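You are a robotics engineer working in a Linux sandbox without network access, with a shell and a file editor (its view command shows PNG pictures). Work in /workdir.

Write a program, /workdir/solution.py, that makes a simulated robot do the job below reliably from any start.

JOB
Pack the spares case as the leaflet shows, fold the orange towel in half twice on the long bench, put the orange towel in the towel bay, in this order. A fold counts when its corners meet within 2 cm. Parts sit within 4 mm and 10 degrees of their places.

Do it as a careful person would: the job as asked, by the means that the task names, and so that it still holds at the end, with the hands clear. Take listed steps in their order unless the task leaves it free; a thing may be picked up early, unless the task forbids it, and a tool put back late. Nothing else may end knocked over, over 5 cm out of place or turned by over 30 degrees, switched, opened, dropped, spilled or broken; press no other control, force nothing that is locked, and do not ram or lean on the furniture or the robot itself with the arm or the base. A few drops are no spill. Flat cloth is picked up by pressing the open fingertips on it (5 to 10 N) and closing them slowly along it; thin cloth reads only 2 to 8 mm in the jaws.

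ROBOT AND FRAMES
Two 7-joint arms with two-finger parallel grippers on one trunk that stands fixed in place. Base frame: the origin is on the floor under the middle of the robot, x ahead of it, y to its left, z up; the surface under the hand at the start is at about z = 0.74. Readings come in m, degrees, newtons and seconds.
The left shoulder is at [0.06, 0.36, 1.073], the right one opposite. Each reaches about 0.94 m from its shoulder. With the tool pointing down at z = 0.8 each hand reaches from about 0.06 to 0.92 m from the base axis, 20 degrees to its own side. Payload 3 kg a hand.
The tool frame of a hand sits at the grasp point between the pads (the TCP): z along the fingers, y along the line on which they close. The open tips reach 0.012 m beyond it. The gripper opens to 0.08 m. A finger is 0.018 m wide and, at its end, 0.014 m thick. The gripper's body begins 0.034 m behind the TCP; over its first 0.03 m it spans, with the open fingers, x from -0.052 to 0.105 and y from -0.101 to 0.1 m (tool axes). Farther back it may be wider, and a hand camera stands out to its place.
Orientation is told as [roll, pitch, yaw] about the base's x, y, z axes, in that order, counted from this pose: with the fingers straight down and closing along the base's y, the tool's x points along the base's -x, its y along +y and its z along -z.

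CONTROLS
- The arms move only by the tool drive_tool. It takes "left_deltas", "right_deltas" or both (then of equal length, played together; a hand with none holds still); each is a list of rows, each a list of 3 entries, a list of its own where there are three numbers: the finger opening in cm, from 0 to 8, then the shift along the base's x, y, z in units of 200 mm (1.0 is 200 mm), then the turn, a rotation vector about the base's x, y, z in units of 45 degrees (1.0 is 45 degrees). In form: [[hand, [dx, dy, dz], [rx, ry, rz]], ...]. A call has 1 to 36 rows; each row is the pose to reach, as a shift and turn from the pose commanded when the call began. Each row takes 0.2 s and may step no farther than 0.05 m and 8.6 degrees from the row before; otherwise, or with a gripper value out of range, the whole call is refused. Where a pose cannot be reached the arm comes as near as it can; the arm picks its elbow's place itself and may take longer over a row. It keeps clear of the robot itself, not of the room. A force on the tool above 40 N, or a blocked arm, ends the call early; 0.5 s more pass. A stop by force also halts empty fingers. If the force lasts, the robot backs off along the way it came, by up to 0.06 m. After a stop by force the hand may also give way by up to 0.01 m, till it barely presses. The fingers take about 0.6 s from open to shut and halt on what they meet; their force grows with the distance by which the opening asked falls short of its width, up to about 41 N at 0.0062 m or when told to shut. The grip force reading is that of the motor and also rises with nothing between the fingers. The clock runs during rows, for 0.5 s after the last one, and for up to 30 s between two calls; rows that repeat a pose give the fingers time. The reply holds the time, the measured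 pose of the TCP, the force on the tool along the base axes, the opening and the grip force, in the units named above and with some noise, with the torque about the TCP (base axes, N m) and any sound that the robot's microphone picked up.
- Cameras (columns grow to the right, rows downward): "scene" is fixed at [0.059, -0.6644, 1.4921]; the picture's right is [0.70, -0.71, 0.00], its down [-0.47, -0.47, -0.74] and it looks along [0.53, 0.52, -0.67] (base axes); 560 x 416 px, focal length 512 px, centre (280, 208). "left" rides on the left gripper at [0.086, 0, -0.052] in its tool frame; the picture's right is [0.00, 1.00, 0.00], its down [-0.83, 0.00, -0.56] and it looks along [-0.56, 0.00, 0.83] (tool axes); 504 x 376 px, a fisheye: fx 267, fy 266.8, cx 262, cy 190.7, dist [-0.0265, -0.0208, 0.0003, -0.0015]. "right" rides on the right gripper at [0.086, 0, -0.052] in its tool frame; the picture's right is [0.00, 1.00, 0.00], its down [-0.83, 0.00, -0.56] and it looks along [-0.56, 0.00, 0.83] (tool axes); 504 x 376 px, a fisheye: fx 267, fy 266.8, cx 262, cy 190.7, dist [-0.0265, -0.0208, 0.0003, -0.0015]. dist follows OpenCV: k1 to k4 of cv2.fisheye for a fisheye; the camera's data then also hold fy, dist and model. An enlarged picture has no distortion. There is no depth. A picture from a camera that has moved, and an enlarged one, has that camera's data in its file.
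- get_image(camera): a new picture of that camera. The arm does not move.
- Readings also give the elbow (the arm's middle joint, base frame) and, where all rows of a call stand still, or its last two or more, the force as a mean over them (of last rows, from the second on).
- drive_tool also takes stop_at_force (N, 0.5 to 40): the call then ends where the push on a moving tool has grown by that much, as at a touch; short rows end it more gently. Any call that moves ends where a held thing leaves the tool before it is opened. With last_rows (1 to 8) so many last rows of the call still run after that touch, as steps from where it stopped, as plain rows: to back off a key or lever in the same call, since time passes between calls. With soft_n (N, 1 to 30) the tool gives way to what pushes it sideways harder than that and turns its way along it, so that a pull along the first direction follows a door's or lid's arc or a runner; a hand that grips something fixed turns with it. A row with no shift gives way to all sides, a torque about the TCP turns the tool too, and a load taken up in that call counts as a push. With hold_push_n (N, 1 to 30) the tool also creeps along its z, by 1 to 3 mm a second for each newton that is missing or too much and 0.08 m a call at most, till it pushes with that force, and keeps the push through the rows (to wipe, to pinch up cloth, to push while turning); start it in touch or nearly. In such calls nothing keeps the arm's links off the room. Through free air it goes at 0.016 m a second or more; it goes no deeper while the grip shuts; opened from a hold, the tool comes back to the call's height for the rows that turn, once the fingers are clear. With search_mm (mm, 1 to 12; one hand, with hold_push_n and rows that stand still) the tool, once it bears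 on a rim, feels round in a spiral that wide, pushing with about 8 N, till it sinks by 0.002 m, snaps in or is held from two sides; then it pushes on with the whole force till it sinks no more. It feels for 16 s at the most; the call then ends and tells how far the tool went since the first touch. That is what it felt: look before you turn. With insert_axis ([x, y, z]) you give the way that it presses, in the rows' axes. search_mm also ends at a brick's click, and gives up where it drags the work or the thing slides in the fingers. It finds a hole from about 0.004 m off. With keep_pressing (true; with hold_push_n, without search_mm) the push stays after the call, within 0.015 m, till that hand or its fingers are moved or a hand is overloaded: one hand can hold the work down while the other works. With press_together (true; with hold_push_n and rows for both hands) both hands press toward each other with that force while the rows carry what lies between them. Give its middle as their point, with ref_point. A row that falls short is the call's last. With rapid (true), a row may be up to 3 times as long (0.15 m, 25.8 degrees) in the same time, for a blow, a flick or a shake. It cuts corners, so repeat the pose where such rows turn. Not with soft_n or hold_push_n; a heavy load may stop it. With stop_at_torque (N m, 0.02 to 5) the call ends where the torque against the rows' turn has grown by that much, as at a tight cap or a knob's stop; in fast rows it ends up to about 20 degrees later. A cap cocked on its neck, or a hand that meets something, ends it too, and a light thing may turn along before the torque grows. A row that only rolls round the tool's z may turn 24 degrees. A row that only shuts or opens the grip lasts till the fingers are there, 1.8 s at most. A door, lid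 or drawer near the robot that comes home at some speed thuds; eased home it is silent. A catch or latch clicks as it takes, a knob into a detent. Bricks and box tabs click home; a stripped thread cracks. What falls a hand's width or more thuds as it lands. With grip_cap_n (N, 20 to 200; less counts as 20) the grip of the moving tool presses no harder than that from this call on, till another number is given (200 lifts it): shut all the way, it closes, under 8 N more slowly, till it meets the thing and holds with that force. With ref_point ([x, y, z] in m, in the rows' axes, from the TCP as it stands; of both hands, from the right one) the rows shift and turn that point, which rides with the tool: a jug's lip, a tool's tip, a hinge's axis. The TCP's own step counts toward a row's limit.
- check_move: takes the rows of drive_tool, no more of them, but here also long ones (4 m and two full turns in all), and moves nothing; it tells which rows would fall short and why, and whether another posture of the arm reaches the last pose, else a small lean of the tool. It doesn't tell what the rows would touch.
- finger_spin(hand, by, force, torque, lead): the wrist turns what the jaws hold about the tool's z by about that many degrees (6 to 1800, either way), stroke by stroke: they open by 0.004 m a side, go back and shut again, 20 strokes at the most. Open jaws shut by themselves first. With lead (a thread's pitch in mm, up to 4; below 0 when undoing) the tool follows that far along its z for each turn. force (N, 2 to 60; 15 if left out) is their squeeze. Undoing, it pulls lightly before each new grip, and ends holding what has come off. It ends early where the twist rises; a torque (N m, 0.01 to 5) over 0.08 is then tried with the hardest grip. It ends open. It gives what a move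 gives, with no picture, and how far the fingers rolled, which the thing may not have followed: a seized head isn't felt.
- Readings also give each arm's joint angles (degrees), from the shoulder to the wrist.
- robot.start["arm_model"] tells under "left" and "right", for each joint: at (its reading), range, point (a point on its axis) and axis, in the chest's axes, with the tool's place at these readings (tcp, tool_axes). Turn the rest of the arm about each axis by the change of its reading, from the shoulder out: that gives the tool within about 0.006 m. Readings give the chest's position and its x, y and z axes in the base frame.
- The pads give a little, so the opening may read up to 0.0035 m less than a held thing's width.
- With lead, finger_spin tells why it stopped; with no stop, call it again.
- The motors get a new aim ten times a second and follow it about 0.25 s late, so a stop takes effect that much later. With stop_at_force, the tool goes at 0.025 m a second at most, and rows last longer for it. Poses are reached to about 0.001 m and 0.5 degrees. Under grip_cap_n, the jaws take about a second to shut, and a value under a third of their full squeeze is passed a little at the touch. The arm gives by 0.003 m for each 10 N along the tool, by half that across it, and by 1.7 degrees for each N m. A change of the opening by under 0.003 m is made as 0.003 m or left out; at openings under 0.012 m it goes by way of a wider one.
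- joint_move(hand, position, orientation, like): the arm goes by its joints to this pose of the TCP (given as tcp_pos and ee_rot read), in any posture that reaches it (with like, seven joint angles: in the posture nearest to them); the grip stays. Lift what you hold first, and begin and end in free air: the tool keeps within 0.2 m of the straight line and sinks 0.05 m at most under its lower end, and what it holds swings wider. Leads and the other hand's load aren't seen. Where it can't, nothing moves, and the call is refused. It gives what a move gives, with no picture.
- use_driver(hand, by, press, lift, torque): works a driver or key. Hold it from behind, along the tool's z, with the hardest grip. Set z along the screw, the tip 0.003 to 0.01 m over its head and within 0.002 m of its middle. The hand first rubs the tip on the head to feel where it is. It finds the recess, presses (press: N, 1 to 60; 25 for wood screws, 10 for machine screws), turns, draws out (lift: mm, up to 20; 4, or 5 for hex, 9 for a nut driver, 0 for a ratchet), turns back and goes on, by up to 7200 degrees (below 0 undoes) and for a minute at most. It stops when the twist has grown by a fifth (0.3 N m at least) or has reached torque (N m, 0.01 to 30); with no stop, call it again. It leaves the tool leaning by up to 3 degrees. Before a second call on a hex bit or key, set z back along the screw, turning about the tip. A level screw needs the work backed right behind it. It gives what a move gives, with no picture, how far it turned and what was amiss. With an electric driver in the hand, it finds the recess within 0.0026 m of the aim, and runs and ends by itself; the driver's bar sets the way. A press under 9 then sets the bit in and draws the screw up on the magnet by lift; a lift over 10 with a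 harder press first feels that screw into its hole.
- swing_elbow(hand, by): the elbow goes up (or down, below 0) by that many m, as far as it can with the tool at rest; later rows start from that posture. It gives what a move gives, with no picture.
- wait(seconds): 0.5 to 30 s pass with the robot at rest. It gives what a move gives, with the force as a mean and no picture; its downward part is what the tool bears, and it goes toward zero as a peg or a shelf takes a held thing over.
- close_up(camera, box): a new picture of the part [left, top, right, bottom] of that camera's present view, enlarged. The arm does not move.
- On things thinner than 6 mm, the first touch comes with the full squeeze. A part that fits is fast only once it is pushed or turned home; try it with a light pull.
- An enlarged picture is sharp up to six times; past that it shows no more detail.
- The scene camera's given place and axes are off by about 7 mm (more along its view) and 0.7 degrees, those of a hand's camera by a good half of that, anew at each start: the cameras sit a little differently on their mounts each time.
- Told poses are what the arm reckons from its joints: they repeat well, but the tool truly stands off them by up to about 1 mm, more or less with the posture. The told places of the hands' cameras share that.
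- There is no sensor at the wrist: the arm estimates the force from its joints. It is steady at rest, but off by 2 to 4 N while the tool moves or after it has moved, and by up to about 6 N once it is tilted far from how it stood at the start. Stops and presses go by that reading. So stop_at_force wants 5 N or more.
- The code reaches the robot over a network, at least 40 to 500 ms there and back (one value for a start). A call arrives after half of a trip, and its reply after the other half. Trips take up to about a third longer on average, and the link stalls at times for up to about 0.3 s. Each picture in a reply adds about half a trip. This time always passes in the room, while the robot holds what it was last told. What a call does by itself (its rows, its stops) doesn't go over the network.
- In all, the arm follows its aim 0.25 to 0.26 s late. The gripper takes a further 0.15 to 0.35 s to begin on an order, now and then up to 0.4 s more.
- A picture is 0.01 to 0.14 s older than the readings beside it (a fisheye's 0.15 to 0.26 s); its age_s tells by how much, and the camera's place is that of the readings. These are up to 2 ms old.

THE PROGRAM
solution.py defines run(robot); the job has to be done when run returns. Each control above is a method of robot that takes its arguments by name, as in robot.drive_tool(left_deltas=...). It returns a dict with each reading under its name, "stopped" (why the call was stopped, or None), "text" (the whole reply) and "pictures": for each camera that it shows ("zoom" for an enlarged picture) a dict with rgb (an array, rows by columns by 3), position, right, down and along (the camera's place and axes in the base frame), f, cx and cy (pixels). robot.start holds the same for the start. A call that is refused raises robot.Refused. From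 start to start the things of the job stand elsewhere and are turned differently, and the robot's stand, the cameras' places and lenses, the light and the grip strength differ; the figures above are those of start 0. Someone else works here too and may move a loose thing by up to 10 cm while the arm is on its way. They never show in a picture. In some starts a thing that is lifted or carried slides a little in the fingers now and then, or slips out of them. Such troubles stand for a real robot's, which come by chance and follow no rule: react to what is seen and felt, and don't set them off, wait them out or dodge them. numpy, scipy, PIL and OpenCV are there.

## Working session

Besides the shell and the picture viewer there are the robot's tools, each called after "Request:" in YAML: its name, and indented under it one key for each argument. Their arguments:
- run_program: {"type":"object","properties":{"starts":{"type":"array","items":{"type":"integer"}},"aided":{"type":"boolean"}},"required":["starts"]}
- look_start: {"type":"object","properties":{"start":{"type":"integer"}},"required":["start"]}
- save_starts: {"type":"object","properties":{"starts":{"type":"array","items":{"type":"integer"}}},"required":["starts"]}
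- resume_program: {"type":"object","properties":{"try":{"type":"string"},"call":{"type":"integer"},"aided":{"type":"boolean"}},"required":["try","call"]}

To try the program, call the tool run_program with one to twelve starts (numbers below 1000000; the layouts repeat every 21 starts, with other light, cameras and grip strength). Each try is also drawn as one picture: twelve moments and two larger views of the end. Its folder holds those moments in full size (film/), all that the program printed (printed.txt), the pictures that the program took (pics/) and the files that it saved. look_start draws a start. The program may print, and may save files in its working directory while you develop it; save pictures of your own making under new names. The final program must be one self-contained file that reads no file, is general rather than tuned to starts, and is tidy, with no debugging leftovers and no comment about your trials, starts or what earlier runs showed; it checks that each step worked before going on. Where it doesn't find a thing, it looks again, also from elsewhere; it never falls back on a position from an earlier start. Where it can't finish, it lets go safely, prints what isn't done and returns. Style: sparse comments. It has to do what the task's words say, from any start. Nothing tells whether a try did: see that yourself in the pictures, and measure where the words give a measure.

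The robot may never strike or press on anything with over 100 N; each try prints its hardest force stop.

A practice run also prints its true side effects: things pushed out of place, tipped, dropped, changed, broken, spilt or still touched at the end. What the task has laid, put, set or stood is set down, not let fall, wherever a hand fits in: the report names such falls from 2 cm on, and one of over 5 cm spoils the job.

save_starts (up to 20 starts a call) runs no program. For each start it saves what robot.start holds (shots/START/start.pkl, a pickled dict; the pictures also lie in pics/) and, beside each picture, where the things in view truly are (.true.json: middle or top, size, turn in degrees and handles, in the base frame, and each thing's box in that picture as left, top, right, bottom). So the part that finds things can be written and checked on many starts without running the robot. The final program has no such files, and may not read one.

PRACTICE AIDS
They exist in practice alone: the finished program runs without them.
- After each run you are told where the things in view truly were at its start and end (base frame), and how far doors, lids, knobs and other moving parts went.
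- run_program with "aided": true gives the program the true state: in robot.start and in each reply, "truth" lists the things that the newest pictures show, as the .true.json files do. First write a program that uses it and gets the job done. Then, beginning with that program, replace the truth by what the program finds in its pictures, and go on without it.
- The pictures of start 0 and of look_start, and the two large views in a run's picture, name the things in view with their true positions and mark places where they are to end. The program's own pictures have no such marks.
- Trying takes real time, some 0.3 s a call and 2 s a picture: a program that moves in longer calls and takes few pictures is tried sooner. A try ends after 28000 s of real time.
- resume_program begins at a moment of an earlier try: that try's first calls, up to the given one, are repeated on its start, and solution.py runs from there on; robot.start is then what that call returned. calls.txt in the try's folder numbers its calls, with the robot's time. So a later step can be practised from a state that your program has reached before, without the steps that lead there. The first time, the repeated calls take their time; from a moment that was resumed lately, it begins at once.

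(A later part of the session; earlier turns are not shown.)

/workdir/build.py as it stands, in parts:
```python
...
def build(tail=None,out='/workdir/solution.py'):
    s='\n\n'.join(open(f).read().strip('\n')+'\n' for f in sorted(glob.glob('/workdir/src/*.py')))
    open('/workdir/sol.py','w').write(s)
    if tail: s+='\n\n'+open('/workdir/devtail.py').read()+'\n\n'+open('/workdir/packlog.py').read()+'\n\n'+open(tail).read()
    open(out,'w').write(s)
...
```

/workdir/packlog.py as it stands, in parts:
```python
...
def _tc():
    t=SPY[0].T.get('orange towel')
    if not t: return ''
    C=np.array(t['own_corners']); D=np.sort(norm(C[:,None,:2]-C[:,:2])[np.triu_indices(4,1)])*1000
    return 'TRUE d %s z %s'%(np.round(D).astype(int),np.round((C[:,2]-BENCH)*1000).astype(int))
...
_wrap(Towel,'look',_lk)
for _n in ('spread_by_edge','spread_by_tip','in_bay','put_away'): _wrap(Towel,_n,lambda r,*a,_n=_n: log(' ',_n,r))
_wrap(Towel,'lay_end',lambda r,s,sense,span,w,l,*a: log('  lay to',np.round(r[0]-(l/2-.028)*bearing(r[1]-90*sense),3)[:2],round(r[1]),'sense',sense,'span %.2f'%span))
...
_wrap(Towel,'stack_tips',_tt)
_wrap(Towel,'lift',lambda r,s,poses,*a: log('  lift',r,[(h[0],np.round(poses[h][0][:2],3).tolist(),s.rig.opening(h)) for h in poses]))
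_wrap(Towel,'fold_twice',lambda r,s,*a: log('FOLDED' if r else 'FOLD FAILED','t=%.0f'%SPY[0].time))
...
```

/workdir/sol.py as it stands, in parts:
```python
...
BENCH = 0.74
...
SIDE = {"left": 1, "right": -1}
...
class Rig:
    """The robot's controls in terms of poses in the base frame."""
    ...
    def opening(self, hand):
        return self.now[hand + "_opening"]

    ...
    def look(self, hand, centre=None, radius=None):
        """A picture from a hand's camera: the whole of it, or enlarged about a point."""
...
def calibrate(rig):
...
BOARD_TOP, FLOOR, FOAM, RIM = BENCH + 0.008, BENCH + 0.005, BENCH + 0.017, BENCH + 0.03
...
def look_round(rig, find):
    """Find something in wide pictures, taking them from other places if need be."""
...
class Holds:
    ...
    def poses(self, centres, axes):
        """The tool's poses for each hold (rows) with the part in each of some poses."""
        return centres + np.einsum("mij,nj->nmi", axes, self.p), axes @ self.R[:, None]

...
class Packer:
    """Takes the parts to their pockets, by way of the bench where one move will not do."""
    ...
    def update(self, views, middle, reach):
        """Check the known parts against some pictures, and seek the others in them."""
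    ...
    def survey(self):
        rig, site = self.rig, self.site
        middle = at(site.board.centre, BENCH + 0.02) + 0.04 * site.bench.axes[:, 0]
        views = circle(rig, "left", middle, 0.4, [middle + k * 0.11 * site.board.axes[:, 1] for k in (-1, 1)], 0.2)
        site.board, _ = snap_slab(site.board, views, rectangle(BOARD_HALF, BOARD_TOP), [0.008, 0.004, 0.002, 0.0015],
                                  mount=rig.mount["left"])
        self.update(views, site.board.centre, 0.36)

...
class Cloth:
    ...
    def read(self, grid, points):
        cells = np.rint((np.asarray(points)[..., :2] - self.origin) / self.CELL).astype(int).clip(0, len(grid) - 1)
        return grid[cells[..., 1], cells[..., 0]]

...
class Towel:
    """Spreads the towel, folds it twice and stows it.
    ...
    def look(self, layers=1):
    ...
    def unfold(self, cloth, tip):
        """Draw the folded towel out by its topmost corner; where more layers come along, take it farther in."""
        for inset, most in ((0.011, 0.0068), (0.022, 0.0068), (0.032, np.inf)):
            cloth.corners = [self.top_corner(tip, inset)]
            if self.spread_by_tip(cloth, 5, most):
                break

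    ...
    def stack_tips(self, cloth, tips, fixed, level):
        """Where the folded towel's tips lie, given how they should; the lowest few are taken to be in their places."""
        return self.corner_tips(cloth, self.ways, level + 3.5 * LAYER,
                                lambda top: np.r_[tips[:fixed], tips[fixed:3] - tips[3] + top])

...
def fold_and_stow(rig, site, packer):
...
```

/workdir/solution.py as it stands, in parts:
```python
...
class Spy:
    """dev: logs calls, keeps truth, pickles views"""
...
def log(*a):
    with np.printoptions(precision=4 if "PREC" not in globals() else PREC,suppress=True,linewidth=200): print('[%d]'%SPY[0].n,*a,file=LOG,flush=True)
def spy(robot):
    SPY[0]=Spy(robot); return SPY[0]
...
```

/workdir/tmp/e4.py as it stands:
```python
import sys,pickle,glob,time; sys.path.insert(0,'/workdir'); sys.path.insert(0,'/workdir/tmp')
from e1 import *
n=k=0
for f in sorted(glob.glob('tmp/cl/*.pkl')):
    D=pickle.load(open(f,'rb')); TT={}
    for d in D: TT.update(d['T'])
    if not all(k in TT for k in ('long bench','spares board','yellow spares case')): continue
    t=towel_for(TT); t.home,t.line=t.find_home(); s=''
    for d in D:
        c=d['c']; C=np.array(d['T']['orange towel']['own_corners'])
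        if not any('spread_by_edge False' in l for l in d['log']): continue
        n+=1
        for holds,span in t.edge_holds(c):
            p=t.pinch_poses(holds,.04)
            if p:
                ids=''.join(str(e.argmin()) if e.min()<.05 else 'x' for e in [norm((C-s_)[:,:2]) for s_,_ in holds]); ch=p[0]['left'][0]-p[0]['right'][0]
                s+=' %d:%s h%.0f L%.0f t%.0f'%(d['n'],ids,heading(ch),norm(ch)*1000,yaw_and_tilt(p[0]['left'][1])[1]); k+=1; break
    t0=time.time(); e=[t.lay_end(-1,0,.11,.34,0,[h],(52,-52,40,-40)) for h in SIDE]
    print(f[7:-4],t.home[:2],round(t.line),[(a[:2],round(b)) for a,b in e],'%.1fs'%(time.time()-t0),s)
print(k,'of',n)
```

```bash
cd /workdir && sed -i "s/yaw_and_tilt(p\[0\]\['left'\]\[1\])\[1\]/angle(p[0]['left'][1][:,2],-UP)/" tmp/e4.py && python3 tmp/e4.py
```

```text
103_start17 [ 0.54  -0.124] 90 [(array([ 0.45, -0.25]), 142), (array([ 0.45 , -0.025]), 38)] 0.9s  390:31 h90 L244 t0
103_start18 [ 0.54  -0.064] 90 [(array([ 0.45, -0.19]), 142), (array([0.45 , 0.035]), 38)] 1.0s  201:3x h116 L133 t8 246:3x h156 L180 t8 313:23 h112 L158 t8 328:10 h134 L128 t18 459:21 h23 L207 t8
105_start21 [ 0.54  -0.052] 100 [(array([0.42 , 0.035]), 48), (array([0.435, 0.035]), 48)] 0.9s  566:1x h142 L131 t18
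105_start22 [ 0.54  -0.124] 90 [(array([ 0.45, -0.25]), 142), (array([ 0.45 , -0.025]), 38)] 0.9s  354:10 h129 L156 t8 404:12 h160 L181 t8 420:x1 h110 L153 t8
105_start24 [0.54  0.056] 90 [(array([0.45 , 0.125]), 38), (array([0.45 , 0.125]), 38)] 0.9s  352:23 h20 L219 t0 367:12 h19 L206 t8 382:1x h150 L140 t15
105_start25 [0.54 0.08] 90 [(array([0.435, 0.14 ]), 50), (array([0.435, 0.14 ]), 50)] 1.0s  595:23 h121 L170 t8
105_start29 [ 0.54  -0.124] 90 [(array([ 0.45, -0.25]), 142), (array([ 0.45, -0.01]), 38)] 0.9s  198:3x h117 L132 t8 332:02 h89 L154 t8 347:02 h90 L156 t8
105_start30 [ 0.54  -0.004] 90 [(array([ 0.45 , -0.115]), 142), (array([ 0.45 , -0.115]), 142)] 1.1s  594:12 h19 L173 t8
105_start31 [ 0.54  -0.124] 90 [(array([ 0.45, -0.25]), 142), (array([ 0.45 , -0.025]), 38)] 1.0s 
105_start33 [ 0.552 -0.088] 90 [(array([ 0.48, -0.19]), 142), (array([ 0.48, -0.19]), 142)] 1.0s  500:10 h160 L193 t8
105_start35 [ 0.54  -0.172] 90 [(array([ 0.465, -0.28 ]), 142), (array([ 0.465, -0.28 ]), 142)] 0.9s  302:x1 h155 L155 t18 317:x1 h154 L157 t18 474:03 h23 L198 t8
22 of 88
```

```bash
cd /workdir && cat src/40_finding.py; grep -n 'FAULTS =' src/*.py
```

```text
# ---------------------------------------------------------------- finding the parts

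def weigh(view, site):
    """Give a view its evidence: for each pixel and material, from -1 (bare background) to 1 (that material)."""
    tone, floor = view.tone(), view.on_plane(BENCH)
    bench = site.bench.distance(floor) < -0.003
    top = site.board.distance(view.on_plane(BOARD_TOP))
    board = top < 0.001
    case = np.minimum(site.case.distance(floor), site.case.distance(view.on_plane(RIM + 0.003))) < 0.001
    foam = (np.abs(site.case.local(view.on_plane(FOAM)) - FOAM_MIDDLE)[..., :2] < FOAM_HALF).all(-1)
    leaflet = view.cover(*[site.leaflet_hull()] if site.leaflet else [])
    bare = bench & ~(case | leaflet | view.hidden)
    samples = (tone - board[..., None] * np.float32([-0.23, 0.27, 0.33]))[::4, ::4][bare[::4, ::4]]
    wood = site.wood[view.hand]
    samples = samples[norm(samples[:, :2] - wood[:2]) < 0.12]
    if len(samples) > 1000:
        wood = np.median(samples, axis=0)
    odds, light = classify(tone, wood), tone[..., 2] - float(wood[2])
    scale = view.focal[0] / norm(floor[view.shape[0] // 2, view.shape[1] // 2] - view.eye)
    rough = ramp(np.sqrt(blur((light - blur(light, 0.002 * scale)) ** 2, 0.0012 * scale)), 0.03, 0.07)
    orange = odds["orange"] + odds["towel"]
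    labels, _ = ndimage.label(orange > 0.5)
    towel = (labels > 0) & (np.bincount(labels.ravel())[labels] > 0.002 * scale ** 2)
    grey = odds["grey"] + odds["brown"] * ramp(-light, 0.6, 1.0)
    dark = grey * ramp(-light, 0.3, 0.6)
    shades = light[foam & (dark > 0.5) & ~view.hidden]
    darker = foam * ramp(np.percentile(shades, 65) - light, 0.12, 0.3) if len(shades) > 2000 else 0
    odds.update(orange=orange, black=dark * (1 + 0.7 * darker), white=grey * ramp(light, -0.45, -0.1),
                steel=grey * np.where(top > 0.005, 1, rough * (top < -0.005)))
    plain = grey * (1 - rough) * ramp(light, -0.35, 0)
    background = np.select(
        [towel, case, board, bench],
        [orange, odds["yellow"] + 0.7 * odds["brass"] + dark, plain, odds["wood"] + 0.5 * plain],
        odds["wood"] + odds["brown"] + odds["grey"])
    evidence = np.dstack([odds[name] - background if name != "hole" else 0 * light for name in MATERIALS])
    view.evidence = np.pad(np.float32(evidence * ~(leaflet | view.hidden)[..., None])[1:-1, 1:-1], ((1, 1), (1, 1), (0, 0)))
    view.scale = scale
    trace_edges(view, scale)


def trace_edges(view, scale):
    """Give a view its edges, as vectors at twice their angle."""
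    soft = blur(view.colour(), max(0.0004 * scale, 0.6))
    dy, dx = np.gradient(soft, axis=(0, 1)) / (0.12 + soft.mean(-1, keepdims=True))
    doubled = np.dstack([(dx ** 2 - dy ** 2).sum(-1), (2 * dx * dy).sum(-1)])
    view.edges = np.float32(doubled / (norm(doubled)[..., None] + min(0.03, 75 / scale) ** 2) * ~view.hidden[..., None])


def match(shape, centres, postures, views):
    """How well the colours bear out the shape, for each of its postures (rows) at each of their centres."""
    score, middle, weights = 0, centres.reshape(-1, 3).mean(0), 1e-6
    for view in views:
        if view.sees(view.project(middle[None]))[0]:
            areas = np.maximum(unit(view.eye - middle) @ postures @ shape.normals.T, 0)
            front = np.argsort(-areas, axis=1)[:, :len(shape.dots) // 2]
            dots = view.project(middle + np.einsum("nij,nkj->nki", postures, shape.dots[front]))
            shifts = view.project(centres) - view.project(middle)
            u, v = (np.int32(np.clip(dots[:, None, :, k] + shifts[..., k, None] + 0.5, 0, view.shape[1 - k] - 1))
                    for k in (0, 1))
            evidence = view.evidence[v, u, shape.kinds[front][:, None]]
            score += np.einsum("nck,nk->nc", evidence, np.take_along_axis(areas, front, 1)) * view.scale
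            weights += view.scale
    return score / weights / (norm(shape.normals).sum() / 4) + np.zeros(centres.shape[:2])


def contour(part, views, shifts=np.zeros((1, 3))):
    """How well the pictures' edges run along the part's outline, from -1 to 1, for some shifts of the part."""
    score, count = np.zeros(len(shifts)), 30
    for view in views:
        points, tangents = part.outline(view.eye)
        pixels = view.project(part.world(points))
        seen = view.sees(pixels)
        if seen.any():
            x, y = unit(view.project(part.world(points + 1e-4 * tangents)) - pixels)[seen].T
            moved = pixels[seen] + (view.project(part.centre + shifts) - view.project(part.centre))[:, None]
            score += (view.sample(view.edges, moved) * np.c_[y ** 2 - x ** 2, -2 * x * y]).sum((1, 2))
            count += seen.sum()
    return score / count


class Rest:
    """One way for a shape to rest: how likely it is, the height under it, its postures and what else must hold."""

    def __init__(self, odds, level, postures, rule=lambda part: [], give=0.0012, sunk=0.0):
        self.odds, self.level, self.postures = odds, level, np.array(postures)
        self.rule, self.give, self.sunk = rule, give, sunk

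    def prior(self, part):
        return np.r_[(part.bottom() - self.level) / self.give, self.rule(part)]


def rests(shape, spot, site):
    standing = [spin(yaw) for yaw in ([0] if shape.round else range(0, 180, 15))]
    inverted = [R @ lean(180) for R in standing]
    lying = [[spin(yaw) @ lean(90) @ spin(90) for yaw in range(first, first + 180, 15)] for first in (0, 180)]
    edge, seat, found = site.board.distance(spot), site.seat(shape), []

    def plumb(part):
        astray = site.board.distance(part.centre) * (1 if part.bottom() > BENCH + 0.004 else -1)
        return np.r_[part.axis[:2] / 0.01, max(astray, 0) / 0.002]

    def propped(part):
        foot = part.world(-shape.height / 2 * UP)
        return [np.cross(out, part.axis)[2] / 0.1,
                (at(foot - site.board.distance(foot) * out, BOARD_TOP) - foot) @ part.axis / 0.001]

    def seated(part):
        return np.r_[part.axis[:2] / 0.01, (part.centre - seat.centre)[:2] / 0.002]

    if norm((spot - seat.centre)[:2]) < shape.radius + 0.01:
        found.append(Rest(-0.05, FLOOR, [seat.axes], seated, sunk=FOAM + 0.001))
    for level in [BENCH] * int(edge > -0.02 and site.case.distance(spot) > -0.005) + [BOARD_TOP] * int(edge < 0.02):
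        aside = 0.1 * (level > BENCH)
        found += [Rest(0, level, standing, plumb), Rest(-0.1 - aside, level, inverted, plumb)]
        found += [Rest(-0.05 - aside, level, half, lambda part: [part.axis[2] / 0.15]) for half in lying]
        if not shape.round:
            on_edge = [spin(yaw) @ lean(72) for yaw in range(0, 360, 15)]
            found.append(Rest(-0.12 - aside, level, on_edge, lambda part: [part.axis[2] / 0.1 - 3, part.axes[2, 1] / 0.1]))
    if abs(edge) < 0.035 and shape.r[:3].max() > 0.012:
        out = unit([site.board.distance(spot + step) - edge for step in np.eye(3) * 1e-3])
        found.append(Rest(-0.06, BENCH, [turn(np.radians(18) * np.cross(UP, out)) @ R for R in standing], propped))
    if site.case.distance(spot) < 0.01 or norm(site.towel - spot).min(initial=1) < 0.05:
        leaning = [turn(np.radians(30) * bearing(yaw)) @ R for yaw in range(0, 360, 45) for R in standing[::2]]
        foam = site.case.distance(spot) < 0 and site.case.local(spot)[1] < -0.01
        found += [Rest(-0.15, level, postures, give=0.008, sunk=FOAM * foam) for level in (FLOOR, FOAM, RIM + 0.005)
                  for postures in (standing + leaning, inverted, *lying)[:2 if foam and level == FLOOR else 4]]
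    return found


def clues(shape, site, views, middle, reach, count):
    """Places where the views agree on the shape's telling colour."""
    steps = np.arange(-reach, reach, 0.004)
    grid = np.stack(np.meshgrid(middle[0] + steps, middle[1] + steps, BENCH + np.arange(0.008, 0.075, 0.011)), -1)
    total, sights = 0, 0
    for view in views:
        pixels = view.project(grid)
        image = blur(view.evidence[..., MATERIALS.index(shape.key)].clip(0, 1), 0.004 * view.scale)
        total += view.sample(image, pixels.reshape(len(steps), -1, 2)).reshape(grid.shape[:3])
        sights += view.sees(pixels.reshape(len(steps), -1, 2)).reshape(grid.shape[:3])
    mean = total / np.maximum(sights, min(len(views), 2.5)) * (site.bench.distance(grid) < 0.03)
    peaks = (mean == ndimage.maximum_filter(mean, (9, 9, 13))) & (mean > max(0.12, 0.3 * mean.max()))
    return grid[peaks][np.argsort(-mean[peaks])[:count]]


def guess(shape, clue, rest, views):
    """The pose at rest that has the shape's telling colour near a clue and matches best."""
    key = shape.dots[shape.kinds == MATERIALS.index(shape.key)].mean(0)
    heights = np.array([shape.depth(axes) for axes in rest.postures])
    centres = (clue - rest.postures @ key) * [1, 1, 0] + (rest.level + heights)[:, None] * UP
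    for reach, count in ((max(0.012, 0.35 * shape.height), 7), (0.004, 5)):
        options = centres[:, None] + offsets(reach, count)
        score = match(shape, options, rest.postures, views)
        centres = options[np.arange(len(options)), score.argmax(1)]
    dim, found = shape.key == "black" and rest.sunk > 0, []
    shifts = offsets(0.024, 41) if shape.key == "steel" else offsets(0.01, 15) if dim else offsets(0.005, 11)
    for best in np.argsort(-score.max(1))[:9 if dim else 1]:
        part = Part(shape, centres[best], rest.postures[best], rest.sunk)
        fits = contour(part, views, shifts) + 0.4 * match(shape, part.centre + shifts[None], part.axes[None], views)[0]
        found.append((fits.max() + rest.odds, part.moved(np.r_[shifts[fits.argmax()], 0, 0, 0])))
    return max(found, key=lambda option: option[0])


def settle(part, rest, views, reaches):
    part = snap_part(Part(part.shape, part.centre, part.axes, rest.sunk), views, reaches, rest.prior)
    if part.shape.key == "blue" and part.tilt() > 100:
        part.axes, part.axis = part.axes @ lean(180), -part.axis
    part.rest, part.match = rest, match(part.shape, part.centre[None, None], part.axes[None], views)[0, 0]
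    part.contour = contour(part, views)[0]
    part.score = part.contour + 0.4 * part.match + rest.odds - 0.01 * norm(rest.prior(part)) ** 2
    return part


def believable(part):
    if part.shape.key == "black" and part.sunk:
        return part.contour > 0.32 and part.match > -0.2
    return part.score - part.rest.odds > (0.3 if part.shape.key == "steel" else 0.5)


def find_part(shape, site, views, middle, reach):
    """The best pose of a shape near a point, or None."""
    spots, seat = list(clues(shape, site, views, middle, reach, 12 if shape.key == "steel" else 4)), site.seat(shape)
    spots += [seat.centre] * int(shape.key == "black" and norm(seat.centre - middle) < reach)
    options = [(*guess(shape, spot, rest, views), rest) for spot in spots for rest in rests(shape, spot, site)]
    options.sort(key=lambda option: -option[0])
    parts = [settle(part, rest, views, [0.004, 0.002, 0.0015])
             for score, part, rest in options[:5] if score > options[0][0] - 0.3]
    others = [other for other in site.parts.values() if other.shape is not shape]
    parts = [part for part in parts if believable(part)
             and not any(shape.holds(part.local(other.skin()), -0.003).any() for other in others if part.sunk)]
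    return max(parts, key=lambda part: part.score, default=None)


def confirm(part, site, views):
    """The part fitted anew about where it should be, or None if it is not there."""
    def unlike(rest):
        return abs(angle(rest.postures[0][:, 2], UP) - part.tilt()) / 8 + norm(rest.prior(part))

    found = settle(part, min(rests(part.shape, part.centre, site), key=unlike), views, [0.004, 0.002, 0.0015, 0.001])
    return found if believable(found) else None


def orient(part, view):
    """Turn the insert or the battery end for end if the face in sight says so: on their tops the metal ends 6 mm out."""
    end = np.sign((view.eye - part.centre) @ part.axis)
    face = part.world(end * part.shape.height / 2 * UP)
    if part.shape.key not in TWO_FACED or angle(view.eye - face, end * part.axis) > 62:
        return part
    t = np.radians(np.arange(0, 360, 10))
    spots = face + (offsets(0.0028, 15)[:, None] + np.multiply.outer(
        [0.0053, 0.0066, 0.0072, 0.0081], np.c_[np.cos(t), np.sin(t), 0 * t])[:, None]) @ part.axes.T
    pixels = view.project(spots)
    if view.sees(pixels).mean() < 0.9:
        return part
    rings = view.sample(view.tone()[..., 1], pixels).mean(-1)
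    top = (rings[1] - rings[0]).max() + (rings[2] - rings[0]).max() - (rings[3] - rings[1]).max() > 0.55
    return part if top == (end > 0) else Part(part.shape, part.centre, part.axes @ lean(180), part.sunk)


def fit_held(part, view, squeeze):
    """Fit a part between the jaws, where it may have slid or swung; None if it is not there."""
    p, R = view.tool
    scale = 1 - (1 - squeeze) * np.abs(R[:, 1] @ part.axes).round()
    part = Part(part.shape, part.centre, part.axes * scale)
    trace_edges(view, view.focal[0] / norm(part.centre - view.eye))
    level = np.cross(R[:, 1], UP)
    shifts = np.array([x * level - z * UP for x in np.arange(-0.006, 0.0061, 0.001)
                       for z in np.arange(-0.004, 0.02, 0.0008)])
    options = []
    for degrees in range(-40, 41, 8):
        swung = part.carried((p, R), (p, turn(np.radians(degrees) * R[:, 1]) @ R))
        score = contour(swung, [view], shifts) - 0.003 * abs(degrees) - 5 * norm(shifts) - 25 * np.abs(shifts @ level)
        options.append((score.max(), swung.moved(np.r_[shifts[score.argmax()], 0, 0, 0])))

    def refine(start, give):
        def gripped(found):
            shift = found.world(part.local(p)) - p
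            return np.r_[(found.centre - p) @ R[:, 1] / 0.0005, R[:, 1] @ (found.axes - part.axes) / 0.015,
                         shift @ level / (0.0004 + 0.0015 * (R[:, 2] @ level) ** 2) / give ** 0.25,
                         shift[2] / 0.002 / give, (found.axis - part.axis) / 0.012 / give]

        found = snap_part(start, [view], [0.003, 0.002, 0.0015, 0.001, 0.0007], gripped)
        found.contour = contour(found, [view])[0]
        return found

    stayed = refine(part, 1)
    starts = [stayed] + [start for _, start in sorted(options, key=lambda option: -option[0])[:2]]
    found = max((refine(start, 16) for start in starts), key=lambda found: found.contour)
    if norm(stayed.skin() - part.skin()).max() < 0.0025 and stayed.contour > found.contour - 0.12:
        found = stayed
    # One picture shows a swing poorly, so some of it is discounted.
    swung = swing(part.axis, found.axis)
    axes = turn(-unit(swung) * min(norm(swung) / 2, 0.1)) @ (found.axes / scale)
    return Part(part.shape, found.centre, axes) if found.contour > 0.25 else None


def masked(view, parts, target=None):
    """A view without the pixels that parts cover; given a target, only the other parts before it count."""
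    view = copy.copy(view)
    for part in parts:
        if not target or (part.shape is not target.shape
                          and norm((part.centre - view.eye)[:2]) < norm((target.centre - view.eye)[:2])):
            rings = part.shape.rings * 1.06
            pieces = [part.world(rings[i:i + 2].reshape(-1, 3)) for i in range(len(rings) - 1)]
            view.hidden = view.hidden | view.cover(*pieces)
    return view


def explain(part, views, edges=False):
    """Take the colours, and maybe the edges, that a found part accounts for away from the others."""
    for view in views:
        area = blur(view.cover(part.world(part.shape.rings.reshape(-1, 3))), 0.002 * view.scale) > 0.08
        view.evidence[area] = np.minimum(view.evidence[area], 0)
        view.edges[area & edges] = 0
src/00_core.py:30:FAULTS = Trouble, ValueError, IndexError, ArithmeticError, cv2.error
```

```bash
cd /workdir && cat > exp_t31.py <<'EOF'
LIMIT=800
_get=Spy.__getattr__
def _limited(s,name):
    if s.__dict__.get('time',0)>LIMIT: raise SystemExit('dev limit')
    return _get(s,name)
Spy.__getattr__=_limited
_pa=Towel.put_away
def _pa2(s,cloth,tips,tol):
    r=_pa(s,cloth,tips,tol)
    if r:
        log('SUCCESS t=%.0f'%SPY[0].time); c=s.look(4); t=s.stack_tips(c,tips,0,FLOOR-BENCH); s.unfold(c,t[3])
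    return False
Towel.put_away=_pa2
def run(robot):
    robot=spy(robot)
    try:
        rig=Rig(robot); calibrate(rig); site=look_round(rig,find_site); packer=Packer(rig,site); packer.survey()
        log('stowed',fold_and_stow(rig,site,packer))
    finally: log('END towel',_tc(),'t',robot.time,'real',time.time()-T0)
EOF
cat build.py; python3 - <<'EOF'
import re
s=open('/workdir/packlog.py').read()
s=s.replace("lambda r,s,poses,*a: log('  lift',r,[(h[0],np.round(poses[h][0][:2],3).tolist(),s.rig.opening(h)) for h in poses]))","lambda r,s,poses,*a: log('  lift',r,[(h[0],np.round(poses[h][0][:2],3).tolist(),s.rig.opening(h) if r else GR[h]) for h in poses]))")
s+='''
GR={}
_rel=Towel.release
def _rel2(s,hands,w):
    GR.update({h:s.rig.opening(h) for h in SIDE}); return _rel(s,hands,w)
Towel.release=_rel2
'''
s=s.replace("lambda r,*a,_n=_n: log(' ',_n,r))","lambda r,*a,_n=_n,**k: log(' ',_n,r))")
open('/workdir/packlog.py','w').write(s)
print(s[:900])
EOF
python3 build.py exp_t31.py && python3 -m py_compile solution.py && python3 tmp/names.py sol.py
```

```text
import sys,glob
def build(tail=None,out='/workdir/solution.py'):
    s='\n\n'.join(open(f).read().strip('\n')+'\n' for f in sorted(glob.glob('/workdir/src/*.py')))
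    open('/workdir/sol.py','w').write(s)
    if tail: s+='\n\n'+open('/workdir/devtail.py').read()+'\n\n'+open('/workdir/packlog.py').read()+'\n\n'+open(tail).read()
    open(out,'w').write(s)
if __name__=='__main__':
    if len(sys.argv)>1 and sys.argv[1]=='lib': build(None,'/dev/null')
    else: build(sys.argv[1] if len(sys.argv)>1 else None)
import re
def _tr(shape):
    t=[t for n,t in SPY[0].T.items() if n.endswith(shape.name)]
    return t[0] if t else None
def _d(part):
    if not part: return None
    t=_tr(part.shape); s='%s c%s tilt %.1f'%(part.shape.name,np.round(part.centre,4),part.tilt())
    if hasattr(part,'rest'): s+=' sc %.2f con %.2f m %.2f odds %.2f'%(part.score,part.contour,part.match,part.rest.odds)
    s+=' sup %.2f'%part.support
    if t: s+=' | err %s ttilt %s'%(np.round((part.centre-t['centre'])*1000,1),t['tilt'])
    return s
def _wrap(owner,name,after,before=None):
    f=getattr(owner,name) if owner else globals()[name]
    def g(*a,**k):
        if before: before(*a,**k)
        try: r=f(*a,**k)
        except Trouble as e:
            log('TROUBLE in',name,':',e); raise
        except Exception as e:
            import traceback; log('EXCEPTION in',name,traceback.format_exc()[-600:]); raise
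        
undefined set()
unused [] set() set()
long []
```

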